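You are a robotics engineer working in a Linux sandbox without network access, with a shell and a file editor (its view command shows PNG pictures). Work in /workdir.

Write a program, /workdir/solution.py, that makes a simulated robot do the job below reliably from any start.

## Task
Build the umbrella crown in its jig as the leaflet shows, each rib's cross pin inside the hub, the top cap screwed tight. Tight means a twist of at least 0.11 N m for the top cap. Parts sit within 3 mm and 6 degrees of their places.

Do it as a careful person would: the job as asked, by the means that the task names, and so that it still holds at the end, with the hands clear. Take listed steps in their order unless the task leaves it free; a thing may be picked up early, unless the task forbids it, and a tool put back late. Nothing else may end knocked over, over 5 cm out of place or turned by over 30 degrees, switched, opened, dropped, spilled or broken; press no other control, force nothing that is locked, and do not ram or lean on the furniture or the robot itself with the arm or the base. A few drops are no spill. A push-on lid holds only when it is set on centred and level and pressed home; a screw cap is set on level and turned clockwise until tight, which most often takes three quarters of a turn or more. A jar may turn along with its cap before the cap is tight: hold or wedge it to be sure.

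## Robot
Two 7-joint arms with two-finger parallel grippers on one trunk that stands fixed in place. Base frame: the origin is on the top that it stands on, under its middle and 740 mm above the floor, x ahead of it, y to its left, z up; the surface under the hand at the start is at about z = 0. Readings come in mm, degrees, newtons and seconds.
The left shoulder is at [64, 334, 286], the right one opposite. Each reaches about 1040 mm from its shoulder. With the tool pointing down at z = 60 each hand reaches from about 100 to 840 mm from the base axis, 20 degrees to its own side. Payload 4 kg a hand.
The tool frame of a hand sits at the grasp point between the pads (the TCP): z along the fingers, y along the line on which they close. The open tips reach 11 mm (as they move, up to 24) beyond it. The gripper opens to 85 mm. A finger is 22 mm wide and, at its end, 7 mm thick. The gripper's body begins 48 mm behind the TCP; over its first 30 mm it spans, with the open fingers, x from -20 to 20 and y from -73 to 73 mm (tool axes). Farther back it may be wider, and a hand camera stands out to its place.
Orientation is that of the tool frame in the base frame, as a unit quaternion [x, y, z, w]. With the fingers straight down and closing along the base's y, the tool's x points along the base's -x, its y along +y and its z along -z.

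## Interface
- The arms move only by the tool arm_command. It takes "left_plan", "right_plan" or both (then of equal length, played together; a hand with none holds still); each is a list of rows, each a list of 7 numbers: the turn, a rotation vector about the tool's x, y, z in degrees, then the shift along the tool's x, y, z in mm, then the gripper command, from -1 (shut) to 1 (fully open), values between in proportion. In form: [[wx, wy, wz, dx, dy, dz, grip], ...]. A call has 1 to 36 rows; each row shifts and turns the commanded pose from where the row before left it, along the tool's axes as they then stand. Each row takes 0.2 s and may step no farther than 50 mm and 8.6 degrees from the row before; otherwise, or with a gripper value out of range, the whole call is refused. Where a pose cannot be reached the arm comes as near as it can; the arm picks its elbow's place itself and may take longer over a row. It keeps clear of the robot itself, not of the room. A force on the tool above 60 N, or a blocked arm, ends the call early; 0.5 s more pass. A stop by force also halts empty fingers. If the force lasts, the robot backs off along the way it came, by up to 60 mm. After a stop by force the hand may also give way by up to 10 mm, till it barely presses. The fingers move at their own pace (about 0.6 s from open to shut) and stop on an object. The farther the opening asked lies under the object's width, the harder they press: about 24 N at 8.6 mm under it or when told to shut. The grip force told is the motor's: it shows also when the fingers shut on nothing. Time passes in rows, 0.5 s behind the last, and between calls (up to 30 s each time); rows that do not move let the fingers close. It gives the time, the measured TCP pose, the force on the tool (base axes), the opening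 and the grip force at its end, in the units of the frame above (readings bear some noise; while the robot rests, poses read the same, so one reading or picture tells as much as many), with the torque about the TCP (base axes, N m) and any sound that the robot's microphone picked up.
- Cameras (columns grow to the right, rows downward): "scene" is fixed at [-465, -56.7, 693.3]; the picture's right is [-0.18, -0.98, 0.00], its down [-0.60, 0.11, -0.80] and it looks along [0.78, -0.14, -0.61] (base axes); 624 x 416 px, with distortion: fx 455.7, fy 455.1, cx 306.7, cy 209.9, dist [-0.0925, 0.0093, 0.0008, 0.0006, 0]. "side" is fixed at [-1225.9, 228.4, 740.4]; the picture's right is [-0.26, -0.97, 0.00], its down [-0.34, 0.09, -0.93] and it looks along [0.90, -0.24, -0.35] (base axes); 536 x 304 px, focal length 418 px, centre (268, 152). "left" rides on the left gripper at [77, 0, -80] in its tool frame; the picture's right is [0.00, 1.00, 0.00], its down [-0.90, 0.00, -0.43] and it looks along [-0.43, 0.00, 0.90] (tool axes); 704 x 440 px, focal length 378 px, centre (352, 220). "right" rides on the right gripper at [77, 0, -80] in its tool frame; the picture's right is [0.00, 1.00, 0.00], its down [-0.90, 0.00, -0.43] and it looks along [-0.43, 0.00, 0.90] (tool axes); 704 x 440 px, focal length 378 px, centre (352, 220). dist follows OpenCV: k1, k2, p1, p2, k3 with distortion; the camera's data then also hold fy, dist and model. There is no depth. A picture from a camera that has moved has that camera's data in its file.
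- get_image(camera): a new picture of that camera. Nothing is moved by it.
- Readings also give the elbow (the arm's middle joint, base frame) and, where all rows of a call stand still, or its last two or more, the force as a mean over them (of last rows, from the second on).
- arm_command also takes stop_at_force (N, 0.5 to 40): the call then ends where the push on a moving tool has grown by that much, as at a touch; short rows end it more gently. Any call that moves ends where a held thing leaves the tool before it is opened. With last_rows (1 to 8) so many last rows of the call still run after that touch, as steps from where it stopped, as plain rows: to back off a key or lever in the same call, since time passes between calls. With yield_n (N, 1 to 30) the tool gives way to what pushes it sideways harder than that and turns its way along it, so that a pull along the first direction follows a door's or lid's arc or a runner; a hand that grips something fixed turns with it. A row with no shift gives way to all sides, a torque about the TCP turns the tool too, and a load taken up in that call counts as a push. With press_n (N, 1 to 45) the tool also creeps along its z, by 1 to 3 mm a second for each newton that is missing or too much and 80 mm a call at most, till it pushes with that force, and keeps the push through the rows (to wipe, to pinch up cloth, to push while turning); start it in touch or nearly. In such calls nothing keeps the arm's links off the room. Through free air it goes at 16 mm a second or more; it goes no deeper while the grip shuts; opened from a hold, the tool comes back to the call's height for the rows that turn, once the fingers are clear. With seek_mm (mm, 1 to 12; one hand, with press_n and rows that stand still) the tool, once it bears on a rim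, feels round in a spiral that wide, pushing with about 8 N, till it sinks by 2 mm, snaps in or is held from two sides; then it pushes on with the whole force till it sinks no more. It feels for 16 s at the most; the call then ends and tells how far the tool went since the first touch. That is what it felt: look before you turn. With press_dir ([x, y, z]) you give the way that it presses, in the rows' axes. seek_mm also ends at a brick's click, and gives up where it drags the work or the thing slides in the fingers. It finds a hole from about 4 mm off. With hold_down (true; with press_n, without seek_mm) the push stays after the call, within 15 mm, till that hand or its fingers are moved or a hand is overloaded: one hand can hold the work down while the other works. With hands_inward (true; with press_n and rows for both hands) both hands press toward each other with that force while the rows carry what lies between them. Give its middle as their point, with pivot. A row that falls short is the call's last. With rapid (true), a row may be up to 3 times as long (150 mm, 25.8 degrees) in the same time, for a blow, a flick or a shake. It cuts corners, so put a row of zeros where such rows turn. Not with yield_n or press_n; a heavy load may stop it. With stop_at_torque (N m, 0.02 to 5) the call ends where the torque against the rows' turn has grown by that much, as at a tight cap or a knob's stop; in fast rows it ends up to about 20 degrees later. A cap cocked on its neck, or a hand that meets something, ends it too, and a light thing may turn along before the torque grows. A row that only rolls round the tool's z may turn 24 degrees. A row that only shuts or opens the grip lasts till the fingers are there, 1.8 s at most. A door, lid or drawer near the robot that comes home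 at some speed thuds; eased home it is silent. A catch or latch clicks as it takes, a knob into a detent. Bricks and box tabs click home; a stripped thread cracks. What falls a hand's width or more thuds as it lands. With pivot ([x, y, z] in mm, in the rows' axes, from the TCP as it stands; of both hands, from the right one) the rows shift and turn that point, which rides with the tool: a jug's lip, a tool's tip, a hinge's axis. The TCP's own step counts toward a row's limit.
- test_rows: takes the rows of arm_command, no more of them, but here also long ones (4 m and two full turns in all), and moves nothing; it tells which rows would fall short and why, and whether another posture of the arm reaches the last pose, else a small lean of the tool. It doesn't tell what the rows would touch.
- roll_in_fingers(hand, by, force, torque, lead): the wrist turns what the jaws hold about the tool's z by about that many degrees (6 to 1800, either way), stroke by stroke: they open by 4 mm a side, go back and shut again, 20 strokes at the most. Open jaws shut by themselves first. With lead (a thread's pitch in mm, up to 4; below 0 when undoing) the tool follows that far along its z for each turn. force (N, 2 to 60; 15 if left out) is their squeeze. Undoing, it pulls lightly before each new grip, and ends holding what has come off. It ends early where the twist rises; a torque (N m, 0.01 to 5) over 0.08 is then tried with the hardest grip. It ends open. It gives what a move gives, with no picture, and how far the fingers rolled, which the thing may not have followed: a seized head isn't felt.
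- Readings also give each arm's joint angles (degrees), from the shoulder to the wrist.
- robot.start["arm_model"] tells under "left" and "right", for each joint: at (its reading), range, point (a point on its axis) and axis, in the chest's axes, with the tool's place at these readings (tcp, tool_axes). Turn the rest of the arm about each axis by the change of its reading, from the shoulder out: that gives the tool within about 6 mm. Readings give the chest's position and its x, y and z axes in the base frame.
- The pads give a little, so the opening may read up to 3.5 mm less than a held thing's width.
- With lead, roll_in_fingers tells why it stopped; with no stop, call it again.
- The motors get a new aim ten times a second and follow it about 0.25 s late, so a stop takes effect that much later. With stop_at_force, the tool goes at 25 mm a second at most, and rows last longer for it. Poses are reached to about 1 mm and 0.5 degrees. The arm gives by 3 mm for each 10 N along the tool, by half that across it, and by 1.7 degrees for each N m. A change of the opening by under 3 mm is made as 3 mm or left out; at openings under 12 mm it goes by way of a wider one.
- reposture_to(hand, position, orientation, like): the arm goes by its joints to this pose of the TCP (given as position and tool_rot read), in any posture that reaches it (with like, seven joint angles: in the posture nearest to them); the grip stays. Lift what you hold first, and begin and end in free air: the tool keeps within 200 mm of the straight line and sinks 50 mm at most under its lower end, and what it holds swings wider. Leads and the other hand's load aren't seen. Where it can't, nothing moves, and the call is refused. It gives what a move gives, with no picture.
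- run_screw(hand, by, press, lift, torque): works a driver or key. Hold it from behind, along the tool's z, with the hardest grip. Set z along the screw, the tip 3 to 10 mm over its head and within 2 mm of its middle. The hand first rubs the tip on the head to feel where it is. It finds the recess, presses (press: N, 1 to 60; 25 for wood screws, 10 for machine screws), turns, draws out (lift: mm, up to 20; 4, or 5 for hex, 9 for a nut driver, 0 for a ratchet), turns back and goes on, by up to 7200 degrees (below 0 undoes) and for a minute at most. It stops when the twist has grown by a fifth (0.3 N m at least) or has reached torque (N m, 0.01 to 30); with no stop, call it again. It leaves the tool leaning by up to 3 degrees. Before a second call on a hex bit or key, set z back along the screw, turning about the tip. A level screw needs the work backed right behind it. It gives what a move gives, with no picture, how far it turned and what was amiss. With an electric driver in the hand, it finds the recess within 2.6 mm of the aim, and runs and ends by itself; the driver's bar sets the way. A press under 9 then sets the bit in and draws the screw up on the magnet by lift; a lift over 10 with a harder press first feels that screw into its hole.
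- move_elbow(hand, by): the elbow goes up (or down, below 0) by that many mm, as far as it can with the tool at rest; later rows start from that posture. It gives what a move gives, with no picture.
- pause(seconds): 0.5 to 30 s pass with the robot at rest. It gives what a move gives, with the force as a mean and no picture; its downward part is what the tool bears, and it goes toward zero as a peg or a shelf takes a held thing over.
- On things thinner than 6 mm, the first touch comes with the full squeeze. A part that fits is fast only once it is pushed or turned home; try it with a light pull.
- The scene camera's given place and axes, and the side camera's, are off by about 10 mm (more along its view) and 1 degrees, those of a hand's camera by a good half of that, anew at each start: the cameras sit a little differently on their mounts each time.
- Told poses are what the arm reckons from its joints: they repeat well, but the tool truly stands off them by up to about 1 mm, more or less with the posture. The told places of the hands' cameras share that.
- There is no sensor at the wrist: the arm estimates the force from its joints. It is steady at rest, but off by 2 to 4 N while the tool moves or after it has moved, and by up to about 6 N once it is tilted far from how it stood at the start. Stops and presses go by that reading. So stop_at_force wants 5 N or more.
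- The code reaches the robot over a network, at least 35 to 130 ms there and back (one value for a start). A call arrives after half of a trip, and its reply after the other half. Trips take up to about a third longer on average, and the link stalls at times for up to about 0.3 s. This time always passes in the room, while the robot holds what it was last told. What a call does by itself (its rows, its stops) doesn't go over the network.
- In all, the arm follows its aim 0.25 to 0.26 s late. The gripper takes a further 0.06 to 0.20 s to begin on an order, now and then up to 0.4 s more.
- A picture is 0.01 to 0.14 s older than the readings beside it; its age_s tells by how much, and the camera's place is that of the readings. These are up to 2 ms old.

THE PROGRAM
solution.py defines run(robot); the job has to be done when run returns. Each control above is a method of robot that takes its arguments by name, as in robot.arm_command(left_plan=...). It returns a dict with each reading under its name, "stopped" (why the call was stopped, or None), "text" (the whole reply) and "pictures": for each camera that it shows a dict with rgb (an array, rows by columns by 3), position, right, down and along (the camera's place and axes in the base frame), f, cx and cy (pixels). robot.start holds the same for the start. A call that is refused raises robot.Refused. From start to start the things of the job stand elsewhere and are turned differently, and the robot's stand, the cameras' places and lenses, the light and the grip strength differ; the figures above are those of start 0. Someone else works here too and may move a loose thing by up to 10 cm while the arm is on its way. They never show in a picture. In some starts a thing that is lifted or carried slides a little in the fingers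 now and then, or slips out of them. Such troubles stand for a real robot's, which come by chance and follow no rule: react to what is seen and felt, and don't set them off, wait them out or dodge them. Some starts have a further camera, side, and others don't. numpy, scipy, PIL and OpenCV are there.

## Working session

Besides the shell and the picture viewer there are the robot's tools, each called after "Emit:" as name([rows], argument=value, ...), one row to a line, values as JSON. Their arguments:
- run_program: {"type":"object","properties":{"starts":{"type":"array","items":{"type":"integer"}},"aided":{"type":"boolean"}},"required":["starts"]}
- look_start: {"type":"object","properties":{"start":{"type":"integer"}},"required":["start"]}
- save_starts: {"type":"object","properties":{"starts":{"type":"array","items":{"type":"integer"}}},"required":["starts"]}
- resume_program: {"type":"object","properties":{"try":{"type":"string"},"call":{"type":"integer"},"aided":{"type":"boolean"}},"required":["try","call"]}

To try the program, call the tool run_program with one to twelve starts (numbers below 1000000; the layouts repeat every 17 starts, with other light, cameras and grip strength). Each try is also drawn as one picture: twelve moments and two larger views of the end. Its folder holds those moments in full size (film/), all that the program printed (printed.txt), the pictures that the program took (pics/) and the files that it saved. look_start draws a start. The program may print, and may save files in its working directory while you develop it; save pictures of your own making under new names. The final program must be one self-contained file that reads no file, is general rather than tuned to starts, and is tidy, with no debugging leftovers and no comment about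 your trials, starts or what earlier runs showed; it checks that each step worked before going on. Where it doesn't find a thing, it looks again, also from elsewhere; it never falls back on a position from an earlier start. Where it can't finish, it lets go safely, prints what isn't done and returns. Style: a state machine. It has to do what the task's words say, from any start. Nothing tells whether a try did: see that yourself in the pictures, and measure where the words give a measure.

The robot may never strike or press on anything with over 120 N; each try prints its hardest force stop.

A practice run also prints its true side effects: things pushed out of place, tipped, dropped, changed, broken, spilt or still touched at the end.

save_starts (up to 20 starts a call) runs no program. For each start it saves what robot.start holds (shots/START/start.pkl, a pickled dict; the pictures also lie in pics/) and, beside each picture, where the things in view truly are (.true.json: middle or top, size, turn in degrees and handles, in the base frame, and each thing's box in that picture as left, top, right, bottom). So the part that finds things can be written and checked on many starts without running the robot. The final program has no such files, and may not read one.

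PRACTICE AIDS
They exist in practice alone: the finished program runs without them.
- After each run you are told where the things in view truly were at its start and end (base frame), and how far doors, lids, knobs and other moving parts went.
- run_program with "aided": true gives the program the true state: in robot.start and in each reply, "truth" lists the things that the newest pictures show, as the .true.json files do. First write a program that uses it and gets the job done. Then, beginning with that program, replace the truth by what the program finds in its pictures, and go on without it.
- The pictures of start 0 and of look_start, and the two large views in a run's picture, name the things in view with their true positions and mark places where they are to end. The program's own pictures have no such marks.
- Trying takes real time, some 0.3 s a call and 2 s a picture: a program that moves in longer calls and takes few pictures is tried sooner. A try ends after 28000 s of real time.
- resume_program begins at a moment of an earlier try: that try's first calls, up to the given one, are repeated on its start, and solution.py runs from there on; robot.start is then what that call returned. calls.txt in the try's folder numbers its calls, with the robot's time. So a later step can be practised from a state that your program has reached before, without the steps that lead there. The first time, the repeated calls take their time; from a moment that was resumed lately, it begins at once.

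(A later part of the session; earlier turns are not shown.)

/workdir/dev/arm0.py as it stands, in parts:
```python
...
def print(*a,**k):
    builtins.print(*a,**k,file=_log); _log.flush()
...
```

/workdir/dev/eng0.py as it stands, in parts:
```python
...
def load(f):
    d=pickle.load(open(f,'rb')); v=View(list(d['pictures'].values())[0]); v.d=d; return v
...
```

```bash
cd /workdir && cat src/f_plan.py src/g_move.py src/h_job.py
```

```text
# ---------------------------------------------------------------- planning


@lru_cache(maxsize=None)
def hand_balls(gap):
    """Balls (x, y, z, radius) that cover the hand at an opening, in tool axes."""
    tip, y = tip_reach(gap), gap / 2
    side = [(x, y + 3.5, tip - z, 4.5) for x in (-7, 0, 7) for z in (4.5, 12, 20, 28)]
    side += [(0, y + 9, tip - 11, 8), (0, y + 9, tip - 24, 8), (0, y + 15, tip - 42, 14),
             (0, 42 + 0.3 * y, -58, 19), (0, 26, -68, 21), (84, 22, -93, 18), (-42, 12, -83, 19)]
    middle = [(0, 0, -68, 20), (0, 0, -112, 46), (55, 0, -95, 18), (84, 0, -93, 18), (0, 0, -165, 48),
              (48, 0, -168, 35), (0, 0, -230, 50), (0, 0, -305, 60)]
    return np.array(side + [(x, -y, z, r) for x, y, z, r in side] + middle, float)


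def backed(tool, distance):
    """A tool pose drawn back along the fingers."""
    return tool.shifted(-distance * tool.R[:, 2])


TIP_HEIGHT = 130.0
RIB_GRIP, RIB_RADIUS = -12.0, 55.5 + 8.6


class Step:
    """One part of the build: how it is gripped, and where it ends in the jig.

    width is what the fingers close on, and depths how far down they may reach in the part's frame.
    seat is the height of that frame in the crown, entry where it meets the crown on its way down,
    and hover where it waits for a look at both.
    """

    def __init__(self, name, width, depths, seat, entry=TIP_HEIGHT, hover=TIP_HEIGHT + 38, sector=0):
        self.name, self.width, self.depths, self.sector = name, width, depths, sector
        self.seat, self.entry, self.hover = seat, entry, hover
        self.kind = KINDS["stand" if name == "shaft" else name]
        self.shape = SHAFT if name == "shaft" else self.kind.shape
        self.height = 118 if name == "shaft" else self.kind.height
        self.period = 60 if name == "shaft" else self.kind.period

    def grips(self, part, leans):
        """The ways to grip the part: tool pose, opening and cost."""
        spacing = {"rib": 360, "shaft": 60}.get(self.name, 15)
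        spares = (11, 7) if self.name == "rib" else (16, 8)
        for yaw, lean, depth, spare in product(part.yaw + np.arange(0, 360, spacing), leans, self.depths, spares):
            R = tool_down(yaw, lean)
            corner = vec(11 * np.sign(lean), 0, tip_reach(self.width))
            place = part.apply([RIB_GRIP if self.name == "rib" else 0, 0, depth])
            yield (Pose(place - 3 * np.sign(lean) * heading(yaw) - R @ corner, R), self.width + spare,
                   abs(lean) / 6 + 5 * (depth != self.depths[0]) + 6 * (spare != spares[0]))

    def goals(self, jig):
        """The poses in which the part is right in the jig."""
        if self.name == "rib":
            return [jig @ upright([0, 0, 0], 60 * self.sector) @ Pose([RIB_RADIUS, 0, self.seat])]
        return [jig @ upright([0, 0, self.seat], yaw) for yaw in range(0, 360, self.period or 15)]

    def balls(self, held):
        """Balls that cover the part where it is held."""
        if self.name == "rib":
            points, radius = [(x, 0, 2) for x in range(-55, 56, 10)], 5
        else:
            radius = 6 if self.name == "shaft" else self.kind.radius
            points = [(0, 0, z) for z in np.arange(0.7 * radius, max(self.height, radius), 10)]
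        return np.c_[held.apply(points), np.full(len(points), radius)]


STEPS = [Step("shaft", 9, [62, 76], 12, entry=34, hover=46),
         Step("runner", 25.7, [22, 26.5], 34),
         Step("spring", 14.5, [7, 12], 66),
         Step("hub", 36, [9, 13], 87.3),
         *[Step("rib", 3.7, [-1], 103, entry=112, hover=140, sector=sector) for sector in range(6)],
         Step("plate", 16.5, [3.8], 108.3, hover=TIP_HEIGHT + 46),
         Step("washer", 22, [0.9], 117.3),
         Step("cap", 28, [4, 11], 123.3)]

Plan = namedtuple("Plan", "arm tool opening joints room")


def best_plan(bench, options, entrance, but=None, least=1.5):
    """The best of the options (arm, tool pose, opening, cost) that has room and is in reach.

    entrance gives the pose from which the hand comes straight to a tool pose.
    """
    best = None
    for arm, tool, opening, cost in sorted(options, key=lambda option: option[3]):
        if best and cost >= best[0]:
            break
        first = entrance(tool)
        if not (arm.spans(first) and arm.spans(tool)):
            continue
        way = [Pose(p, tool.R) for p in np.linspace(first.p, tool.p, 9)]
        room = bench.clearance(way, hand_balls(opening), but)
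        cost += 1.5 * max(0, 6 - room)
        joints = arm.posture([first, tool]) if room > least and not (best and cost >= best[0]) else None
        if joints is not None:
            cost += abs(joints[2]) / 8 + max(0, abs(joints[6]) - 120) / 15
            cost += abs(joints[6] - arm.joints[6]) / 50
            if not best or cost < best[0]:
                best = cost, Plan(arm, tool, opening, joints, room)


def free_way(bench, arm, goal, joints, balls):
    """Where a swing by the joints to above the goal begins and ends, and the joints there; or None."""
    best = None
    for z in np.arange(max(goal.p[2], 160), 481, 25):
        first, last = arm.raised(arm.aim, max(z, arm.aim.p[2])), arm.raised(goal, z)
        a, b = arm.inverse(first, seed=arm.joints), arm.inverse(last, seed=joints)
        if a is None or b is None:
            continue
        count = int(np.abs(b - a)[:6].max() / 2 + abs(b - a)[6] / 12) + 2
        room = bench.clearance([arm.forward(q)[0] for q in np.linspace(a, b, count)], balls) if bench else 99
        cost = z / 50 + max(0, 18 - room)
        if room > 1 and (not best or cost < best[0]):
            best = cost, (first, last, b)
        if room > 18:
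            break


# ---------------------------------------------------------------- both arms over the bench


class Hands:
    """Moves one arm at a time over the bench and keeps the other out of its way."""

    def __init__(self, robot):
        self.arms = [Arm(robot, "right"), Arm(robot, "left")]
        self.arm, self.bench = self.arms[0], None
        self.load = np.zeros((0, 4))

    def go(self, *poses, **options):
        self.insist(self.arm.move(*poses, **options))

    def insist(self, why):
        if why:
            raise Trouble(f"the {self.arm.hand} arm stopped: {why}")

    def travel(self, goal, joints=None, detour=True):
        """Takes the hand up, over the things on the bench, and down to the goal."""
        arm = self.arm
        joints = arm.posture([goal]) if joints is None else joints
        if joints is None:
            raise Trouble("a place is out of reach")
        if arm.parked:
            last = next((pose for pose in map(goal.at_height, range(340, int(goal.p[2]), -30))
                         if arm.spans(pose)), goal)
            way = arm.aim, last, arm.inverse(last, seed=joints)
        else:
            way = free_way(self.bench, arm, goal, joints, np.vstack([hand_balls(round(arm.gap)), self.load]))
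        if way is None and detour:
            self.travel(self.lobby(), detour=False)
            return self.travel(goal, joints, detour=False)
        if way is None:
            raise Trouble("there is no free way for the hand")
        first, last, joints = way
        if norm(first.p - arm.aim.p) > 1:
            self.go(first, step=45)
        self.insist(arm.swing_to(last, joints))
        self.go(goal, rest=2 if norm(goal.p - last.p) > 1 else 1)

    def lobby(self):
        """A pose in the open, from which the hand gets to any place."""
        arm, place = self.arm, self.bench.jig.p + 280 * UP
        return Pose(place, arm.aim.R if len(self.load) else tool_down(bearing(arm.shoulder - place)))

    def park(self, arm):
        """Folds an arm up over its own base."""
        if arm.parked:
            return
        self.arm = arm
        if self.bench and (arm.aim.tilt > 5 or not arm.spans(arm.aim.at_height(340))
                           or norm((arm.aim.p - arm.shoulder)[:2]) < 200):
            self.travel(self.lobby())
        self.go(arm.aim.at_height(max(340, arm.aim.p[2])), step=45)
        joints = vec(arm.base_angle(arm.home), -2, 0, 22, 0, 113, np.clip(arm.joints[6], -90, 90))
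        self.insist(arm.swing_to(arm.forward(joints)[0], joints))
        arm.parked = True

    def use(self, arm):
        """Gives the bench to one arm."""
        for other in self.arms:
            if other is not arm:
                self.park(other)
        self.arm = arm
        if arm.jig is None:
            self.calibrate(self.bench.jig)

    def look_round(self, place):
        """Four views from above a place."""
        arm, views = self.arm, []
        inward = bearing(arm.shoulder - place)
        for angle in np.array([135, 45, -45, -135]) * (1 if arm.joints[6] > 0 else -1):
            self.travel(Pose(place, tool_down(inward + angle)))
            views.append(arm.look())
        return views

    def calibrate(self, near):
        """Learns how the camera sits and where this arm finds the jig; returns the views."""
        arm, views = self.arm, []
        inward, place = bearing(arm.shoulder - near.p), near.p + 185 * UP
        side = 1 if arm.joints[6] > 0 else -1
        self.travel(Pose(place + (0 if self.bench else 200) * UP, tool_down(inward + 90 * side)))
        self.go(Pose(place, arm.aim.R), rest=2)
        views.append(arm.look())
        self.travel(Pose(place, tool_down(inward - 90 * side)))
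        views.append(arm.look())
        for shift in (-45, 45):
            self.go(Pose(place + arm.aim.R @ vec(20, shift, 0), arm.aim.R), rest=2)
            views.append(arm.look())
        mount, jig = calibrate(views, near)
        log("CAL", arm.hand, mount, jig.pose.p, jig.pose.yaw, jig.support)
        if jig.support < 0.6:
            raise Trouble("the jig is not seen clearly")
        turns = round((near.yaw - jig.pose.yaw) / 60) if self.bench else 0
        arm.mount, arm.jig = mount, jig.pose @ upright([0, 0, 0], 60 * turns)
        return views


# ---------------------------------------------------------------- the job


class Job(Hands):
    """The state machine: each state is a method that returns the next one."""

    def __init__(self, robot):
        super().__init__(robot)
        self.room = np.array(robot.start["pictures"]["scene"]["position"])
        self.todo, self.troubles = list(STEPS), 0
        self.part = self.plan = self.goal = self.held = None

    @property
    def step(self):
        return self.todo[0]

    def hold(self, held):
        """Notes where the part is in the hand; None if the hand is empty."""
        self.held = held
        self.load = np.zeros((0, 4)) if held is None else self.step.balls(held)

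    # -------- finding

    def survey(self):
        views = []
        for arm in self.arms:
            arm.move(arm.aim.at_height(400))
        for arm in self.arms:
            self.arm = arm
            views += self.look_round(arm.aim.p)
            if arm is self.arms[0]:
                self.park(arm)
        near = find_jig(views)
        if near is None:
            raise Trouble("the jig is not found")
        views += self.calibrate(near)
        for view in views:
            if view.hand == self.arm.hand:
                view.set_mount(self.arm.mount)
        leaflet = find_leaflet(views, self.arm.jig)
        walls = Walls(views, self.arm.jig, [arm.shoulder for arm in self.arms], self.room)
        for arm in self.arms:
            arm.walls = walls
        self.bench = Bench(self.arm.jig, leaflet, walls, [arm.shoulder for arm in self.arms])
        self.bench.update(views, list(KINDS))
        log("SEEN", leaflet.p, leaflet.yaw, {n: [(s.pose.p[:2].round().tolist(), round(s.score, 2)) for s in v[:6]] for n, v in self.bench.seen.items()})
        return self.choose

    def choose(self):
        """Picks the part for the next step and a way to grip it."""
        if not self.todo:
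            return self.finish
        step = self.step
        log("STEP", step.name, step.sector)
        for pose, _ in self.bench.seen[step.kind.name][:6 if step.name == "rib" else 1]:
            self.part = pose.shifted(6 * UP) if step.name == "shaft" else pose
            self.plan = self.plan_grip() or self.plan_grip(least=-8)
            if self.plan:
                return self.approach
        raise Trouble(f"no {step.name} is seen that a hand can grip")

    def entrance(self, tool, gap=90):
        """A gripping pose drawn back till the finger tips are a gap clear of the part."""
        return backed(tool, max(0, self.part.p[2] + self.step.height + 24 - tool.p[2]) + gap)

    def plan_grip(self, least=1.5):
        for leans in ([0], [12, -12, 24, -24, 36, -36]):
            options = [(arm, tool, opening, cost + 12 * (arm is not self.arm))
                       for tool, opening, cost in self.step.grips(self.part, leans) for arm in self.arms]
            plan = best_plan(self.bench, options, self.entrance, self.part.p, least)
            if plan:
                log("PLAN", plan.arm.hand, plan.tool.p, wrap(plan.tool.yaw + 180), plan.tool.tilt, plan.opening, plan.joints.round(), plan.room)
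                return plan
        return None

    def shaft_on(self, stand, view):
        """The shaft's pose in its stand: its flats lie along one pair of the stand's sides."""
        shifts = grid((1.2, 0.3), (1.2, 0.3), (0, 1))
        poses = [stand @ upright([0, 0, 6], yaw) for yaw in (0, 30)]
        log("HEX", stand.yaw, np.array([scan(view, SHAFT, p, shifts).max() for p in poses]))
        return max(poses, key=lambda pose: scan(view, SHAFT, pose, shifts).max())

    def approach(self):
        """Looks at the part from above, and from near by once the grip is settled."""
        step = self.step
        self.use(self.plan.arm)
        arm = self.arm
        arm.ask_gap(self.plan.opening)
        self.travel(self.entrance(self.plan.tool), self.plan.joints)
        view = arm.look()
        wanted = {s.kind.name for s in self.todo}
        fresh = self.bench.update([view], wanted, self.part.p, 130)[step.kind.name]
        log("REFIND", [(s.pose.p.round(1).tolist(), round(s.pose.yaw, 1), round(s.score, 2)) for s in fresh])
        fresh = [s.pose for s in fresh if s.score > 0.12]
        again = step.kind.settle(view, self.part.at_height(step.kind.level))
        if not fresh and again.support > 0.5:
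            fresh = [again.pose]
            self.bench.seen[step.kind.name].insert(0, Sighting(again.pose, 1.0))
        if not fresh:
            raise Trouble(f"the {step.name} is not where it was seen")
        part = min(fresh, key=lambda pose: norm(pose.p - self.part.p))
        self.part = self.shaft_on(part, view) if step.name == "shaft" else part
        self.plan = self.plan_grip()
        if self.plan is None:
            raise Trouble(f"there is no room to grip the {step.name}")
        if self.plan.arm is not arm:
            return self.approach
        arm.ask_gap(self.plan.opening)
        high = self.entrance(self.plan.tool)
        if norm(high.p - arm.aim.p) > 25 or np.abs(self.plan.joints - arm.joints).max() > 12:
            self.travel(high, self.plan.joints)
        self.go(high, self.entrance(self.plan.tool, 20), rest=2)
        found = step.kind.settle(arm.look(), part)
        log("NEAR", found.pose.p - part.p, wrap(found.pose.yaw - part.yaw, step.kind.period or 1), found.support)
        if found.support < 0.4 or norm(found.pose.p - part.p) > 4:
            raise Trouble(f"the {step.name} is no longer where it was seen")
        spin = wrap(found.pose.yaw - part.yaw, step.kind.period) if step.kind.period else 0
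        change = upright(found.pose.p, spin) @ Pose(-part.p)
        self.part, self.plan = change @ self.part, self.plan._replace(tool=change @ self.plan.tool)
        return self.grasp

    # -------- handling

    def grasp(self):
        step, arm, tool = self.step, self.arm, self.plan.tool
        self.go(self.entrance(tool, 4), step=16)
        self.go(tool, step=5, rest=1, stop_at_force=9)
        arm.set_gap(0)
        found = fit([arm.look()], step.shape, self.part, [2, 2, 0, 0, 0, 3 if step.period else 0])
        held = arm.pose.inverse() @ (self.part if step.name == "shaft" else found.pose)
        if step.name == "shaft":
            held.p[1] = 0
        log("GRIP", arm.gap, "held", held.p, found.pose.p - self.part.p, found.pose.yaw - self.part.yaw, found.support)
        if abs(arm.gap - step.width) > 2.2:
            raise Trouble(f"the fingers missed the {step.name}")
        self.hold(held)
        if step.name == "shaft":
            self.bench.shaft_waits = False
        else:
            self.bench.forget(step.kind.name, self.part.p)
        if step.name == "shaft":
            self.go(arm.aim.shifted(30 * UP), step=10)
        return self.set_down if tool.tilt > 5 and step.name != "shaft" else self.carry

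    def carry(self):
        """Takes the part over the crown."""
        step, arm = self.step, self.arm
        options = [(arm, goal @ self.held.inverse(), step.width + 10, 0) for goal in step.goals(arm.jig)]
        plan = best_plan(self.bench, options, lambda tool: tool.shifted((step.hover - step.seat) * UP), least=-3)
        if plan is None:
            return self.set_down
        self.goal = plan.tool @ self.held
        log("PLACE", plan.tool.p, wrap(plan.tool.yaw + 180), plan.joints.round(), plan.room)
        self.travel(self.goal.at_height(step.hover) @ self.held.inverse(), plan.joints)
        return self.aim

    def aim(self):
        """Measures the part in the hand against the socket or the shaft's tip."""
        step, arm = self.step, self.arm
        view = arm.look()
        found = fit([view], step.shape, arm.pose @ self.held,
                    [1.5, 1.5, 0, 0, 1 if step.name == "shaft" else 0, 0], axes=arm.pose.R)
        log("HOVER", (arm.pose.inverse() @ found.pose).p - self.held.p, found.support, "free", *[((arm.pose.inverse() @ f.pose).p - self.held.p, turn_of(arm.pose.R.T @ f.pose.R @ self.held.R.T), round(f.support, 2)) for f in [fit([view], step.shape, found.pose, [4, 1.5, 4, 0, 6, 0], axes=arm.pose.R)]])
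        self.hold(arm.pose.inverse() @ found.pose)
        if step.name == "shaft":
            target = fit([view], JIG, arm.jig, [2, 2, 0, 0, 0, 1])
        else:
            target = find_tip(view, arm.jig)
        log("TARGET", target.pose.p - arm.jig.p, target.support, target.count)
        return self.seat

    def seat(self):
        """Lowers the part till it bears; feels round where it bears too early."""
        step, arm = self.step, self.arm
        tool = self.goal @ self.held.inverse()
        self.go(tool.shifted((step.entry - step.seat + 5) * UP), step=14)
        end = tool.p[2] + (5 if step.name == "runner" else -4)
        for attempt in range(4):
            why = arm.move(arm.aim.at_height(end), step=5, stop_at_force=8)
            short = arm.pose.p[2] - tool.p[2]
            log("SEAT", step.name, (arm.pose @ self.held).p - self.goal.p, why)
            if why and "force" not in why:
                self.insist(why)
            if not why or short < (7 if step.name in ("runner", "cap") else 2) or attempt == 3:
                break
            arm.look()
            if step.name in ("shaft", "hub") and attempt == 1:
                pivot = (arm.pose @ self.held).p
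                why = arm.press(6, *[upright(pivot, a) @ Pose(-pivot) @ arm.aim for a in (6, -6, 0)])
            else:
                why = arm.press(9, seek_mm=2 + attempt)
            log("SEEK", (arm.pose @ self.held).p - self.goal.p, why)
            if arm.pose.p[2] - tool.p[2] < (7 if step.name in ("runner", "cap") else 2):
                break
        arm.look()
        return self.tighten if step.name == "cap" else self.release

    def tighten(self):
        arm = self.arm
        log("MARK")
        for _ in range(3):
            text = arm.screw(1080, 0.15)
            log("ROLL", text)
            arm.look()
            if "twist" in text:
                break
        return self.release

    def release(self):
        step, arm = self.step, self.arm
        arm.set_gap(step.width + 11)
        self.hold(None)
        self.go(arm.aim.at_height(TIP_HEIGHT + 45), step=25, rest=2)
        return self.check

    def check(self):
        """Looks whether the part sits in its place."""
        step, arm = self.step, self.arm
        view = arm.look()
        found = fit([view], step.shape, self.goal, [1.5, 1.5, 0, 0, 0, 2 if step.period else 0])
        log("CHECK", step.name, found.pose.p - self.goal.p, found.pose.yaw - self.goal.yaw, found.support, found.count)
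        self.bench.built.append((step.goals(self.bench.jig)[0], RIB_BULK if step.name == "rib" else step.shape))
        self.todo.pop(0)
        self.troubles = 0
        return self.choose

    def set_down(self):
        """Stands the part on a bare spot, where a hand can take it straight from above."""
        step, arm, bench = self.step, self.arm, self.bench
        here = (arm.pose @ self.held).p
        spots = [p for p in bench.walls.bare[::7] if 150 < norm(p - bench.jig.p) < 400
                 and 270 < norm((p - arm.shoulder)[:2]) < 600]
        for spot in sorted(spots, key=lambda p: norm(p - here) + norm(p - bench.jig.p))[:150]:
            if bench.clearance([Pose(spot)], np.array([[0, 0, 45, 45.0]])) < 0:
                continue
            options = [(arm, upright(spot, yaw) @ self.held.inverse(), step.width + 12, 0) for yaw in range(0, 360, 30)]
            plan = best_plan(bench, options, lambda tool: tool.shifted(90 * UP), least=6)
            if plan:
                break
        else:
            raise Trouble(f"there is no place to put the {step.name} down")
        log("SETDOWN", spot, plan.tool.p, plan.joints.round(), plan.room)
        self.travel(plan.tool.shifted(15 * UP), arm.inverse(plan.tool, seed=plan.joints))
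        arm.move(plan.tool.shifted(-6 * UP), step=4, stop_at_force=6)
        bench.seen[step.kind.name].insert(0, Sighting((arm.pose @ self.held).at_height(0), 1.0))
        arm.set_gap(step.width + 12)
        self.hold(None)
        self.go(backed(arm.aim, 50), step=15)
        return self.choose

    # -------- when something goes wrong

    def recover(self):
        arm = self.arm
        self.troubles += 1
        if self.troubles > 3 or self.bench is None:
            return None
        if self.held is not None and arm.gap > self.step.width / 2:
            return self.set_down
        if self.held is not None:
            self.part = (arm.pose @ self.held).at_height(0)
            self.hold(None)
        if arm.aim.p[2] < 170:
            arm.set_gap(min(85, self.step.width + 12))
            self.go(backed(arm.aim, 60), step=15)
        return self.search

    def search(self):
        arm = self.arm
        arm.ask_gap(85)
        place = self.part.p * [1, 1, 0] if self.part else self.bench.jig.p
        way = (place - arm.shoulder) * [1, 1, 0]
        lookout = arm.shoulder * [1, 1, 0] + unit(way) * np.clip(norm(way), 260, 600) + 230 * UP
        views = self.look_round(lookout)
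        fresh = self.bench.update(views, [self.step.kind.name], place, 250)
        log("SEARCH", [(s.pose.p.round(1).tolist(), round(s.score, 2)) for s in fresh[self.step.kind.name]])
        return self.choose

    def finish(self):
        self.go(self.arm.aim.at_height(230), rest=2)
        self.arm.look()
        return None


def run(robot):
    job = Job(robot)
    state = job.survey
    while state:
        log("STATE", state, job)
        try:
            state = state()
        except Trouble as trouble:
            log("TROUBLE", trouble)
            state = job.recover
```

```bash
cd /workdir && cat loc.py tools.py dev/wrap.py dev/exp.py build.py mkres.py lg.sh
```

```text
from tools import *
from scipy.ndimage import uniform_filter, map_coordinates
GREY = (-4, 1.5), (-0.43, -0.08), (0.08, 0.55)

class Space:
    """How likely each cell of a block of space holds something of a colour, by all views."""

    def __init__(self, views, colour, bodies, middle, half, cell, top, mend=1):
        line, self.cell = np.arange(-half, half + 0.1, cell), cell
        self.points = np.stack(np.meshgrid(middle[0] + line, middle[1] + line, np.arange(1, top, cell),
                                           indexing="ij"), -1).astype(np.float32)
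        self.masks = [(view, cv2.morphologyEx(tinted(view.tints, colour), cv2.MORPH_CLOSE, cv2.getStructuringElement(cv2.MORPH_ELLIPSE,(mend,mend))),
                       view.clear * (1 - cv2.dilate(view.covered(bodies), np.ones((5, 5))))) for view in views]
        votes, voters = 0, 0.7
        for view, hit, free in self.masks:
            image = np.dstack([free * (2.5 * hit - 1.5), free]).astype(np.float32)
            seen = view.sample(view.project(self.points), np.pad(image[1:-1, 1:-1], ((1, 1), (1, 1), (0, 0))))
            votes, voters = votes + seen[..., 0], voters + seen[..., 1]
        self.filled = np.maximum(votes / voters, 0)

    def at(self, points):
        return map_coordinates(self.filled, np.moveaxis((points - self.points[0, 0, 0]) / self.cell, -1, 0), order=1)

    def agreement(self, shape, pose):
        """How well the shape's outline and the patches of the colour cover each other (0 to 1)."""
        both, either = 0, 200
        for view, hit, free in self.masks:
            inside = view.covered(shape.bodies(pose))
            both += (inside * hit * free).sum()
            either += (np.maximum(inside, hit * cv2.dilate(inside, np.ones((11, 11)))) * free).sum()
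        return both / either

    def lumps(self, radius, allowed):
        """Frames in the middles of the fullest lone places about that large."""
        size = int(1.4 * radius / self.cell) | 1
        mean = uniform_filter(self.filled, size, mode="constant")
        score = (mean - uniform_filter(mean, (3 * size, 3 * size, 1), mode="constant")) * allowed(self.points)
        found = []
        while len(found) < 4 and score.max() > max(0.1, 0.4 * found[0][0] if found else 0):
            place = self.points.reshape(-1, 3)[score.argmax()]
            found.append((score.max(), Pose(place)))
            score[(np.abs(self.points - place) < [2 * radius, 2 * radius, 40]).all(-1)] = 0
        return [frame for _, frame in found]

    def rods(self, radius):
        """Frames in the middles of the likeliest thin rods as long as a rib, x along them."""
        cloud, weights = self.points[self.filled > 0.4], self.filled[self.filled > 0.4]
        found, chance = [], np.random.default_rng(0)
        while len(cloud) > 30 and len(found) < 8:
            a, b = cloud[chance.integers(len(cloud), size=(2, 4000))]
            keep = (norm(b - a) > 25) & (norm(b - a) < 115)
            if not keep.any():
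                break
            middles, ways = (a + b)[keep] / 2, unit(b - a)[keep]
            sides = unit(np.cross(UP + [1e-3, 0, 0], ways))[:, None] * (radius + 5)
            steps = np.arange(-104, 105, 2.0)
            lines = middles[:, None] + steps[:, None] * ways[:, None]
            thin = np.maximum(self.at(lines) - np.minimum(self.at(lines + sides), self.at(lines - sides)), 0)
            score = uniform_filter(thin, (1, 57), mode="constant")
            i, k = np.unravel_index(score.argmax(), score.shape)
            if score[i, k] < 0.15:
                break
            frame = Pose(lines[i, k], np.stack([ways[i], unit(sides[i, 0]), np.cross(ways[i], unit(sides[i, 0]))], 1))
            for _ in range(3):
                local = frame.local(cloud)
                near = (np.abs(local) < [60, radius + 2.5, 3 * radius + 5]).all(1)
                (dy, dz), (y, z) = np.polyfit(local[near, 0], local[near, 1:], 1, w=weights[near])
                frame = frame @ Pose([0, y, z], turn(np.degrees([0, -dz, dy])))
            found.append(frame)
            cloud, weights = cloud[~near], weights[~near]
        return found

def attitudes(name):
    if name=='rib': return [turn_z(a+y)@turn([0,p,0])@turn([r,0,0]) for a in (0,180) for r in (0,90) for y in (-1,0,1) for p in (-3,0,3)]
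    if name=='shaft': return [turn_z(a+y)@turn([0,90+p,0])@turn_z(r) for a in (0,180) for r in (0,30) for y in (-1.5,0,1.5) for p in (-3,0,3)]
    tilts=[(0,360),(20,45),(42,30),(64,20),(85,15)]
    if name not in('spring','washer'): tilts+=[(180-t,s) for t,s in tilts[:-1]]
    return [turn_z(a)@turn([0,t,0])@turn_z(s) for t,step in tilts for a in range(0,360,step) for s in ((0,15,30,45) if name=='hub' and t<1 else (0,))]
SH=Kind('shaft',SHAFT,STEEL,4.8,118,60,50)
def locate(views,kind,bench,bodies,middle,verbose=0):
    colour=GREY if kind.colour in (STEEL,BLACK) else kind.colour
    space=Space(views,colour,bodies,middle,150,2.0,136,1 if kind.length else 13)
    shape=kind.shape
    if kind.name=='spring': views=[v.painted(h) for v,h,_ in space.masks]; shape=Shape(Drum(7.3,0,20))
    seeds=space.rods(kind.radius) if kind.length else space.lumps(kind.radius,lambda p:(p[...,2]<30)|(norm(p[...,:2]-bench.jig.p[:2])<110))
    mid=UP*(3 if kind.name=='rib' else kind.height/2)
    out=[]
    for seed in seeds:
        poses=[seed@Pose([0,0,0],R)@Pose(-mid) for R in attitudes(kind.name)]
        shifts=grid((14,1.2),(2,1),(4,2),axes=seed.R) if kind.length else grid((5,1),(5,1),(12,2))
        fits=[]
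        matches=best_matches(views,shape,poses,shifts,bench.screen)
        for pose in [p for p in matches if p.R[2,2]>0][:3]+[p for p in matches if p.R[2,2]<=0][:2]:
            fits.append(fit(views,shape,pose,[3,3,3,8,8,8 if kind.period else 0],pose.R,bench.screen,(4,3,2,1.5,1.5)))
        fits=[(f,space.agreement(kind.shape,f.pose),f.pose.apply(kind.shape.points)[:,2].min()) for f in fits]
        out.append((seed,*max(fits,key=lambda f:f[0].support+f[1]+0.2*np.log(f[0].count+1)+0.1*min(0,f[2]+1.5))))
    return out,mid
if __name__=='__main__':
  import time
  want=sys.argv[1].split(',')
  for s in map(int,sys.argv[2].split(',')):
    for i,d in enumerate(drops(f'runs/021_start{s}')):
        name=d['tag'].split()[-1]
        if name not in want or (name=='rib' and i%2): continue
        kind=SH if name=='shaft' else KINDS[name]
        bench=Bench(upright(*d['jig']),upright(*d['leaflet']),None,[vec(64,334,286),vec(64,-334,286)])
        bodies=[p.apply(x.points) for p,sh in bench.fixtures for x in getattr(sh,'solids',[sh])]
        bodies.append(bench.fixtures[1][0].apply(bar(-15,200,232,0,40,pitch=50).points))
        rim=bench.jig.apply(ring(112,12,pitch=12)[0]); bodies+=[np.array([a,b,a-12*UP,b-12*UP]) for a,b in zip(rim,np.roll(rim,1,0))]
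        for t in d['truth']:
            k=t['name'].split()[-1]
            if k in KINDS and k!=name and k!='rib' and t['name']!='rib rest':
                bodies+=KINDS[k].shape.bodies(upright([*t['centre'][:2],t['foot_top_z'][0]],t['yaw'])) if not t.get('tilt') else [t['centre']+grid((16,16),(16,16),(10,10))]
        t0=time.time(); out,mid=locate(d['views'],kind,bench,bodies,d['place'])
        T=[t for t in d['truth'] if t['name'].endswith(name)]
        print(s,i,name,f'{time.time()-t0:.0f}s','true',[(int(norm(t['centre']-d['place'])),t.get('tilt',0)) for t in T])
        for seed,f,agree,low in out:
            c=f.pose.apply(mid); t=min(T,key=lambda t:norm(t['centre']-c)) if T else None
            e=c-t['centre'] if t else c
            if f.support+agree>0.75 or norm(e)<20: print('    ',f'sup {f.support:.2f} ag {agree:.2f} n{f.count} low {low:.0f}',('seed %s err %s tilt %.0f/%s'%((seed.p-t['centre']).round(),e.round(1),angle_between(f.pose.R[:,2],UP),t.get('tilt',0))) if norm(e)<30 else f'FALSE {c.round()}')
import pickle,glob,sys,importlib,cv2,numpy as np
from crown import *
from mont import mont
np.set_printoptions(precision=2,suppress=True,linewidth=180)
def lv(f,mount=None):
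    d=pickle.load(open(f,'rb')); v=View(d['pic'],d['hand'],d['tool'][0],d['gap'],d['mount'] if mount is None else mount); v.d=d; return v
def bgr(v,g=1): return (255*(v.rgb[:,:,::-1]/255)**g).astype(np.uint8)
def lastrun(s): return sorted(glob.glob(f'runs/*_start{s}'))[-1]
def lo(f,mount,gap=85):
    """old-format pickle"""
    p=list(pickle.load(open(f,'rb'))['pictures'].values())[0]
    return View(p,'left',gap,mount)
def crop(v,X,half=70,s=3,g=0.7,marks=()):
    u=v.project(np.array(X,float)); M=np.array([[s,0,-s*(u[0]-half)],[0,s,-s*(u[1]-half)]],float)
    im=cv2.warpAffine(bgr(v,g),M,(int(2*half*s),int(2*half*s)),flags=cv2.INTER_CUBIC)
    for P,col in marks:
        for q in (v.project(P) if P.shape[-1]==3 else P): cv2.circle(im,tuple((16*(M@[*q,1])).astype(int)),12,col,-1,cv2.LINE_AA,4)
    return im
def draw(v,shape,pose,half=60,s=3,g=0.7,screen=None,at=None):
    P=pose.apply(visible_edges(v,shape,pose,screen)[0])
    return crop(v,P.mean(0) if at is None else at,half,s,g,[(P,(0,255,0))])
def pfit(views,make,q0,starts,free,names,reaches=(4,3,2,1.5,1.5),spread=(3,3,0,0,0,0),own=False):
    """fit shape params q (make(q)->shape with constant point count via fixed sampling is not needed: uses nearest-edge re-association)"""
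    from scipy.optimize import least_squares
    from scipy.spatial import cKDTree
    q=np.array(q0,float); poses=list(starts)
    for reach in reaches:
        sh=make(q)
        poses=[fit([v],sh,p,spread,reaches=(reach,reach)).pose for v,p in zip(views,poses)]
        ms=[match_edges(v,sh,p,reach) for v,p in zip(views,poses)]
        def res(x):
            qq=q.copy(); qq[free]+=x[:len(free)]; s2=make(qq); out=[]
            for i,((v,pts,found,across,w),p) in enumerate(zip(ms,poses)):
                P,T,_=s2.outline(p.local(v.camera.p)); j=cKDTree(P).query(pts)[1]
                Q=P[j]+T[j]*((pts-P[j])*T[j]).sum(1)[:,None]
                d=x[len(free)+2*i:len(free)+2*i+2]
                out.append(((v.project(p.apply(Q)+[*d,0])-found)*across).sum(1)*np.sqrt(w))
            return np.concatenate(out+[0.3*x])
        r=least_squares(res,np.zeros(len(free)+2*len(views)),loss='cauchy',f_scale=max(.35,reach/4),diff_step=None,x_scale=1,max_nfev=8,jac=lambda x:np.stack([(res(x+0.02*e)-res(x-0.02*e))/0.04 for e in np.eye(len(x))],1))
        q[free]+=r.x[:len(free)]
    sh=make(q); fits=[fit([v],sh,p,spread) for v,p in zip(views,poses)]
    print(dict(zip(names,q.round(2).tolist())),[(f.pose.p.round(1).tolist(),round(f.support,2)) for f in fits])
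    return sh,[f.pose for f in fits]
def rect(v,pose,hx,hy,s=16,g=0.8,tick=2):
    """rectified view of plane z=0 of pose; x right, y up"""
    xs=np.arange(-hx,hx,1/s); ys=np.arange(hy,-hy,-1/s)
    P=pose.apply(np.stack([*np.meshgrid(xs,ys),np.zeros((len(ys),len(xs)))],-1))
    im=cv2.remap(bgr(v,g),v.project(P).astype(np.float32),None,cv2.INTER_CUBIC)
    for x in np.arange(-(hx//tick)*tick,hx,tick):
        for y in np.arange(-(hy//tick)*tick,hy,tick):
            big=x%10==0 and y%10==0
            cv2.circle(im,(int((x+hx)*s),int((hy-y)*s)),2 if big else 1,(0,0,255) if big else (255,0,0),-1)
    return im
import lay
def survey_sets():
    cals=pickle.load(open('v/cals.pkl','rb'))
    for r in sorted(glob.glob('runs/009*')+glob.glob('runs/010*'),key=lambda r:int(r.split('start')[1])%17):
        s=int(r.split('start')[1]); V=[lv(f) for f in sorted(glob.glob(r+'/v*.pkl'))]
        for v in V: v.set_mount(cals[r,v.hand][0])
        T=pickle.load(open('v/truth.pkl','rb'))[s%17]
        _,p,y=cals[r,'left']
        yield s,V,T,upright(p,y)
import re
def runviews(run):
    """list of (state, stepname, sector, view file) in order"""
    out=[];st=None;step=(None,0)
    for l in open(run+'/log.txt'):
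        if l.startswith('   > '): st=l.split()[1]
        elif l.startswith('STEP'): step=(l.split()[1],int(l.split()[2]))
        elif l.startswith('   [v'): out.append((st,*step,run+'/'+l.split()[0][1:-1]+'.pkl'))
    return out
_cal={}
def recal(run,hand='left'):
    if (run,hand) not in _cal:
        L=open(run+'/log.txt').read().split('\n')
        i=[k for k,l in enumerate(L) if l.startswith('CAL '+hand)][0]
        fs=[run+'/'+l.split()[0][1:-1]+'.pkl' for l in L[:i] if l.startswith('   [v')][-4:]
        n=[float(x) for x in re.findall(r'-?\d+\.?\d*',L[i])]
        m,f=calibrate([lv(f,np.zeros(6)) for f in fs],upright([n[6],n[7],0],n[9]))
        _cal[run,hand]=m,f.pose@upright([0,0,0],60*round((n[9]-f.pose.yaw)/60))
    return _cal[run,hand]
def rv(run,f):
    v=lv(f); m,j=recal(run,v.hand); v.set_mount(m); v.jig=j; return v
def truth_of(run,name):
    s=int(run.split('start')[1])%17
    return [t for t in pickle.load(open('v/truth.pkl','rb'))[s] if t['name'].endswith(name)]
def part_views(name,runs,states=('approach','grasp')):
    V=[];P=[]
    for run in runs:
        for st,n,sec,f in runviews(run):
            if n==name and st in states:
                v=rv(run,f); t=truth_of(run,name)[0]; p=upright([*t['centre'][:2],0],t['yaw'] if name=='hub' else 0)
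                if v.tool.tilt<3 and norm((v.tool.p-p.p)[:2])<5:
                    fi=KINDS[name].settle(v,p)
                    if fi.support>0.4: V.append(v);P.append(fi.pose)
    return V,P
def drops(run):
    for f in sorted(glob.glob(run+'/d*.pkl')):
        d=pickle.load(open(f,'rb')); d['views']=[lv(f'{run}/v{i:03d}.pkl') for i in d['files']]; d['run']=run; yield d


# ---- development wrapper
import builtins, pickle, os, base64, zlib, copyreg, io
np.set_printoptions(precision=2, suppress=True, linewidth=200, legacy="1.25")
_log = open("log.txt", "w")
_calls = [0]
class _P(pickle.Pickler):
    def persistent_id(self, o):
        if isinstance(o, _Robot): return "robot"
        if isinstance(o, dict) and "text" in o and "stopped" in o: return "reply"
        if isinstance(o, Step): return ("step", STEPS.index(o))
        if isinstance(o, (Shape, Drum, Block)):
            for k, v in globals().items():
                if v is o: return ("global", k)
        if isinstance(o, type) and o.__name__ in globals() and globals()[o.__name__] is o: return ("global", o.__name__)
        return None
class _U(pickle.Unpickler):
    def persistent_load(self, k):
        return self.robot if k == "robot" else self.robot.start if k == "reply" else STEPS[k[1]] if k[0] == "step" else globals()[k[1]]
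def log(*a):
    if a[0] == "STATE":
        try:
            with open(f"s{_calls[0]:04d}_{a[1].__name__}.pkl", "wb") as f: _P(f).dump(a[2])
        except Exception as e: builtins.print("PICKLE", e, file=_log)
        a = ("   >", a[1].__name__, "call", _calls[0])
    builtins.print(*a, file=_log); _log.flush()
class _Robot:
    def __init__(self, r): self.r, self.start, self.Refused = r, r.start, r.Refused
    def __getattr__(self, n):
        f = getattr(self.r, n)
        def call(**k):
            _calls[0] += 1
            return f(**k)
        return call
_n = [0]
_look = Arm.look
def _saving_look(self):
    v = _look(self)
    pickle.dump(dict(pic=dict(rgb=v.rgb.astype(np.uint8), f=v.focal, cx=v.centre[0], cy=v.centre[1], **dict(zip(('right','down','along'), (v.tool @ CAMERA).R.T))),
                     hand=self.hand, gap=self.gap, mount=self.mount, tool=(self.pose.p, self.pose.R), truth=self.reply.get("truth")), open(f"v{_n[0]:03d}.pkl", "wb"))
    log(f"   [v{_n[0]:03d}] {self.hand} {v.tool.p}"); _n[0] += 1
    return v
Arm.look = _saving_look
_note = Arm.note
def _noting(self, reply, aim):
    s = _note(self, reply, aim)
    extra = [l for l in reply["text"].split("\n") if not l.startswith(("left", "right", "chest", "time", "stopped", "truth"))]
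    log(f"   . {self.hand[0]} t{reply.get('time')} aim {aim.p} y{wrap(aim.yaw+180):.0f} t{aim.tilt:.0f} err {self.pose.p - aim.p} F{self.read('ft_force')} g{self.gap} q{self.joints.round().astype(int)}", (s or "")[:110], " | ".join(extra)[:300])
    return s
Arm.note = _noting
_swing = Arm.swing_to
def _swinging(self, pose, joints):
    r = _swing(self, pose, joints)
    if r: log("   SWING FAILED", pose.p, joints.round(), r[:300])
    return r
Arm.swing_to = _swinging
_run = run
def _load(robot, blob):
    u = _U(io.BytesIO(zlib.decompress(base64.b64decode(blob)))); u.robot = robot
    return u.load()
def _loop(job, state):
    while state:
        log("STATE", state, job)
        try: state = state()
        except Trouble as trouble:
            log("TROUBLE", trouble); state = job.recover
def run(robot):
    try:
        robot = _Robot(robot)
        if "_BLOB" in globals():
            _calls[0] = _CALL
            job = _load(robot, _BLOB)
            if "experiment" in globals(): experiment(job, robot)
            else: _loop(job, getattr(job, _STATE))
        else: _run(robot)
    except Exception:
        import traceback; log(traceback.format_exc()); builtins.print("EXC", traceback.format_exc()[-200:])

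def _views(job, place, tag):
    arm = job.arm
    arm.ask_gap(85)
    inward = bearing(arm.shoulder - place)
    files = []
    for angle in np.array([135, 45, -45, -135]) * (1 if arm.joints[6] > 0 else -1):
        pose = arm.raised(Pose(place * FLAT + 30 * heading(inward + angle), tool_down(inward + angle)), 210)
        try:
            job.travel(pose)
        except Trouble as t:
            log("SKIP", t); continue
        files.append(_n[0]); arm.look()
    t = arm.robot.get_image(camera=arm.hand).get("truth") or []
    pickle.dump(dict(tag=tag, place=place, files=files, truth=t, jig=(arm.jig.p, arm.jig.yaw), leaflet=(job.bench.fixtures[1][0].p, job.bench.fixtures[1][0].yaw), built=len(job.bench.built)), open(f"d{files[0]:03d}.pkl", "wb"))
    log("DROP", tag, place, [(x["name"][-6:], x["centre"], x["yaw"]) for x in t if tag[-3:] == x["name"][-3:]])

def _drop(job, target, rng):
    arm = job.arm
    part = arm.pose @ job.held
    way = unit((target - part.p) * FLAT)
    yaw = rng.uniform(-40, 40)
    start = (upright(target - 40 * way + rng.uniform(135, 150) * UP, yaw) @ Pose([0, 0, 0], part.R)) @ job.held.inverse()
    job.travel(start)
    speed = rng.uniform(10, 35)
    step = floats(arm.aim.R.T @ way * speed)
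    rows = [[0, 0, 0, *step, -1]] * 1 + [[0, 0, 0, *step, (job.step.width + 15) / 42.5 - 1]] * 3
    r = arm.robot.arm_command(**{arm.hand + "_plan": rows})
    arm.reply = r; arm.aim = arm.pose; arm.ask_gap(85)
    job.hold(None)
    return (arm.aim.p - 1.2 * speed * way) * FLAT

def _dropping(robot):
    job = Job(robot)
    job.survey()
    rng = np.random.default_rng(int(abs(job.bench.jig.p[0] * 100)))
    while job.todo:
        try:
            state = job.choose
            while state not in (job.carry, job.set_down):
                state = state()
            if job.step.name == "shaft":
                job.go(job.arm.aim.shifted(40 * UP))
            here = (job.arm.pose @ job.held).p * FLAT
            f = rng.choice([0.2, 0.45, 0.7, 0.85])
            target = here + f * (job.bench.jig.p - here) + rng.normal(0, 25, 3) * FLAT
            place = _drop(job, target, rng)
            _views(job, place, job.step.name)
        except Trouble as t:
            log("TROUBLE", t)
            if job.held is not None and job.arm.gap < 1:
                job.hold(None)
                _views(job, job.arm.pose.p * FLAT, "slip " + job.step.name)
            job.hold(None)
            job.arm.set_gap(50); job.arm.move(job.arm.raised(job.arm.aim, 200))
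        job.todo.pop(0)
_run = _dropping
import sys,glob
text=''.join(open(f).read() for f in sorted(glob.glob('src/*.py'))).rstrip()+'\n'
open('crown.py','w').write(text)
for f in sys.argv[1:]: text+=open(f).read()
open('solution.py','w').write(text)
compile(text,'solution.py','exec')
"""mkres.py RUN STATEFILE [experiment.py]: builds solution.py that resumes from a saved state"""
import sys,os,base64,zlib,subprocess
f=sys.argv[1]; call,state=os.path.basename(f)[1:-4].split('_',1)
open('v/blob.py','w').write(f'\n_CALL={int(call)}\n_STATE="{state}"\n_BLOB="{base64.b64encode(zlib.compress(open(f,"rb").read())).decode()}"\n')
subprocess.run(['python3','build.py','dev/wrap.py','v/blob.py']+sys.argv[2:]); print(os.path.dirname(f),int(call))
#!/bin/bash
# lg.sh start [width]: key lines of the last log
cat $(ls -d runs/*_start$1|tail -1)/log.txt | grep -v '^   \. \|^   \[v\|^   > \|^PLAN\|^SEEN\|^PLACE' | sed 's/stopped in row.*changed by.*/FORCE/; s/array//g' | cut -c1-${2:-150}
```

View /workdir/start0/pics/000_scene.png

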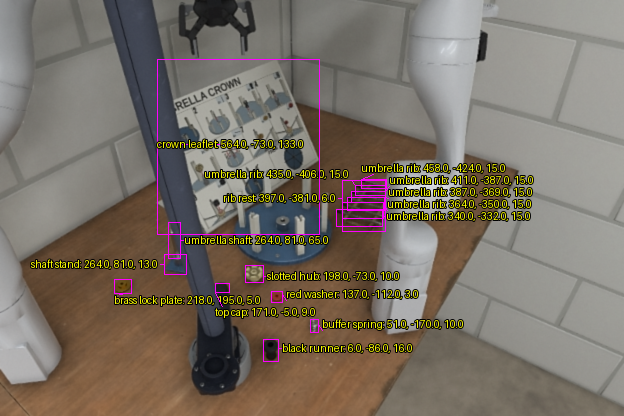

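```bash
cd /workdir && ls runs | tail -30 && ls runs/021_start6 | head -20 && cat runs/021_start6/log.txt | grep -v '^   \. \|^   \[v' | cut -c1-220 | head -40; python3 - <<'E'
import pickle
T=pickle.load(open('v/truth.pkl','rb'))
for t in T[0]: print(t)
E
```

```text
010_start126
010_start144
010_start164
010_start18
010_start182
010_start200
010_start218
010_start36
010_start54
010_start72
010_start90
011_start6
012_start6
013_start6
014_start6
015_start6
016_start6
017_start14
017_start15
017_start23
018_start12
018_start13
018_start14
018_start23
019_start12
020_start12
021_start13
021_start14
021_start15
021_start6
calls.txt
d015.pkl
d022.pkl
d029.pkl
d036.pkl
d043.pkl
d050.pkl
d057.pkl
d064.pkl
d071.pkl
d078.pkl
d085.pkl
d096.pkl
d103.pkl
film
film.png
log.txt
pics
printed.txt
solution.py
CAL left [-3.26 -2.39  3.35  0.48  0.7   0.23] [330.65 155.03   0.  ] 30.099067372089433 0.9545660752496932
SEEN [520.65 125.03   0.  ] 6.000000000000001 {'stand': [([293.0, 407.0], 0.27)], 'runner': [([414.0, 379.0], 1.31), ([292.0, 382.0], 0.02)], 'spring': [([354.0, 333.0], 1.07), ([228.0, -80.0], 0.16), ([283.0, 400.0], 0.
STEP shaft 0
PLAN left [292.67 406.6   92.4 ] -66.16552762653328 0.00011459665253710227 25 [-18.  -4.   0. 124.   0.  60. -95.] 89.35608776420912
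REFIND [([293.5, 407.7, 0.0], 54.5, 0.3)]
HEX 54.52556988993356 [0.22 0.21]
PLAN left [293.53 407.74  92.4 ] -65.47443011006646 0.00011459665253710227 25 [-19.  -3.   0. 124.   0.  60. -96.] 87.35928493786304
NEAR [-0.06 -0.02  0.  ] 0.02374199512274089 0.7583935990123873
GRIP 8.8 held [-0.05  0.   85.9 ] [ 0.76 -0.61  0.  ] 2.977736917923103 0.45232936514525857
DROP shaft [295.81 121.98   0.  ] [(' shaft', [262.0, 79.0, 17.0], -42.0)]
STEP runner 0
PLAN left [414.85 377.98  46.01] -60.0 0.00011459665253710227 41.7 [  -8.   20.    0.  117.    0.   44. -112.] 29.524922201304904
REFIND [([414.1, 378.3, 0.0], 0.0, 0.62)]
PLAN left [414.12 378.33  46.01] -60.0 0.00011459665253710227 41.7 [  -8.   19.    0.  117.    0.   44. -112.] 29.604229384356252
NEAR [ 0.45 -0.22  0.  ] 0.0 0.6794002676608673
GRIP 25.6 held [-0.05  0.46 45.9 ] [ 0.34 -0.02  0.  ] 0.0 0.571611600968896
DROP runner [389.26 290.26   0.  ] [('runner', [470.0, 138.0, 11.0], 30.0)]
STEP spring 0
PLAN left [354.47 339.27  31.27] -60.0 0.00011459665253710227 30.5 [  -2.   14.    0.  128.    0.   37. -118.] 22.808176301028368
REFIND [([354.8, 339.4, 0.0], 0.0, 0.49)]
PLAN left [354.82 339.44  31.27] -60.0 0.00011459665253710227 30.5 [  -2.   14.    0.  128.    0.   37. -118.] 22.974993954705354
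NEAR [ 0.48 -0.03  0.  ] 0.0 0.7093023255813954
GRIP 14.4 held [-0.02  0.42 31.  ] [0.35 0.02 0.  ] 0.0 0.8141563788954035
DROP spring [361.93 224.12   0.  ] [('spring', [361.0, 249.0, 22.0], -13.0)]
STEP hub 0
PLAN left [418.44 524.43  32.07] -39.613104372901034 0.00011459665253710227 52 [ -29.   26.    0.  109.    0.   46. -112.] 19.37483308532096
REFIND [([418.1, 524.8, 0.0], 5.6, 0.26)]
PLAN left [418.13 524.77  32.07] -39.35073693745409 0.00011459665253710227 52 [ -29.   26.    0.  109.    0.   46. -112.] 18.746543482009834
NEAR [ 0.05 -0.22  0.  ] -0.2926220295056794 0.5777949572081612
GRIP 35.1 held [-0.33  0.24 32.4 ] [ 0.12 -0.24  0.  ] 0.0077882031064024915 0.463986195425802
DROP hub [383.83 209.4    0.  ] [('ed hub', [290.0, 211.0, 22.0], -48.0)]
STEP rib 0
PLAN left [179.39 -94.22  35.34] -14.692392842607887 0.00011459665253710227 14.7 [ 74.  30.   0. 103.   0.  48. 121.] -1.0957488491142229
REFIND [([187.2, -96.4, 12.0], -15.3, 0.86), ([195.2, -66.9, 12.0], -13.7, 0.83), ([203.5, -37.9, 12.0], -15.2, 0.71), ([209.7, -8.3, 12.0], -16.2, 0.58), ([179.4, -125.7, 12.0], -16.1, 0.55), ([217.7, 21.0, 12.0], -14.1
PLAN left [175.6  -93.19  35.34] -15.308051299322642 0.00011459665253710227 14.7 [ 75.  29.   0. 103.   0.  48. 121.] 2.795645822382289
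NEAR [0.57 0.06 0.  ] 0.1630509081541618 0.8746763719452751
GRIP 3.6 held [-12.64   0.11  23.3 ] [0.27 0.17 0.  ] -0.505437087520507 0.7666941695974959
DROP rib [254.38  34.21   0.  ] [('la rib', [217.0, 20.0, 15.0], -15.0), ('la rib', [210.0, -9.0, 15.0], -16.0), ('la rib', [202.0, -38.0, 15.0], -15.0), ('la rib', [194.0, -67.0, 15.0], -14.0), ('la rib', [256.0, 20.0, 
STEP rib 1
PLAN left [183.51 -64.1   35.34] -13.670612373250947 0.00011459665253710227 14.7 [ 72.  27.   0. 108.   0.  45. 121.] 3.1444334557934948
{'name': 'umbrella shaft', 'centre': [264.0, 81.0, 65.0], 'size': [10.0, 9.0, 118.0], 'yaw': -23.0, 'tilt': 0, 'foot_top_z': [6.0, 124.0]}
{'name': 'black runner', 'centre': [6.0, -86.0, 16.0], 'size': [26.0, 26.0, 32.0], 'yaw': -57.0, 'tilt': 0, 'foot_top_z': [0.0, 32.0]}
{'name': 'buffer spring', 'centre': [51.0, -170.0, 10.0], 'size': [15.0, 15.0, 20.0], 'yaw': 46.0, 'tilt': 0, 'foot_top_z': [0.0, 20.0]}
{'name': 'slotted hub', 'centre': [198.0, -73.0, 10.0], 'size': [36.0, 36.0, 21.0], 'yaw': -38.0, 'tilt': 0, 'foot_top_z': [0.0, 21.0]}
{'name': 'brass lock plate', 'centre': [218.0, 195.0, 5.0], 'size': [34.0, 34.0, 9.0], 'yaw': 147.0, 'tilt': 0, 'foot_top_z': [0.0, 9.0]}
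{'name': 'red washer', 'centre': [137.0, -112.0, 3.0], 'size': [22.0, 22.0, 6.0], 'yaw': -130.0, 'tilt': 0, 'foot_top_z': [0.0, 6.0]}
{'name': 'umbrella rib', 'centre': [340.0, -332.0, 15.0], 'size': [113.0, 7.0, 6.0], 'yaw': 53.0, 'tilt': 0, 'foot_top_z': [11.0, 18.0], 'box': [81, 0, 131, 34]}
{'name': 'umbrella rib', 'centre': [364.0, -350.0, 15.0], 'size': [113.0, 7.0, 6.0], 'yaw': 51.0, 'tilt': 0, 'foot_top_z': [11.0, 18.0], 'box': [33, 0, 119, 60]}
{'name': 'umbrella rib', 'centre': [387.0, -369.0, 15.0], 'size': [113.0, 7.0, 6.0], 'yaw': 52.0, 'tilt': 0, 'foot_top_z': [11.0, 18.0], 'box': [0, 6, 108, 82]}
{'name': 'umbrella rib', 'centre': [411.0, -387.0, 15.0], 'size': [113.0, 7.0, 6.0], 'yaw': 54.0, 'tilt': 0, 'foot_top_z': [11.0, 18.0], 'box': [0, 38, 99, 103]}
{'name': 'umbrella rib', 'centre': [435.0, -406.0, 15.0], 'size': [113.0, 7.0, 6.0], 'yaw': 52.0, 'tilt': 0, 'foot_top_z': [11.0, 18.0], 'box': [0, 65, 88, 125]}
{'name': 'umbrella rib', 'centre': [458.0, -424.0, 15.0], 'size': [113.0, 7.0, 6.0], 'yaw': 51.0, 'tilt': 0, 'foot_top_z': [11.0, 18.0], 'box': [0, 92, 79, 146]}
{'name': 'top cap', 'centre': [171.0, -5.0, 9.0], 'size': [28.0, 28.0, 18.0], 'yaw': 116.0, 'tilt': 0, 'foot_top_z': [0.0, 18.0]}
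{'name': 'crown leaflet', 'centre': [564.0, -73.0, 133.0], 'size': [420.0, 193.0, 265.0], 'yaw': -49.0, 'tilt': 0, 'foot_top_z': [0.0, 265.0], 'box': [175, 10, 657, 440]}
{'name': 'rib rest', 'centre': [397.0, -381.0, 6.0], 'size': [184.0, 72.0, 12.0], 'yaw': -38.0, 'tilt': 0, 'foot_top_z': [0.0, 12.0], 'box': [0, 0, 121, 141]}
{'name': 'shaft stand', 'centre': [264.0, 81.0, 13.0], 'size': [48.0, 48.0, 26.0], 'yaw': -23.0, 'tilt': 0, 'foot_top_z': [0.0, 26.0]}
```

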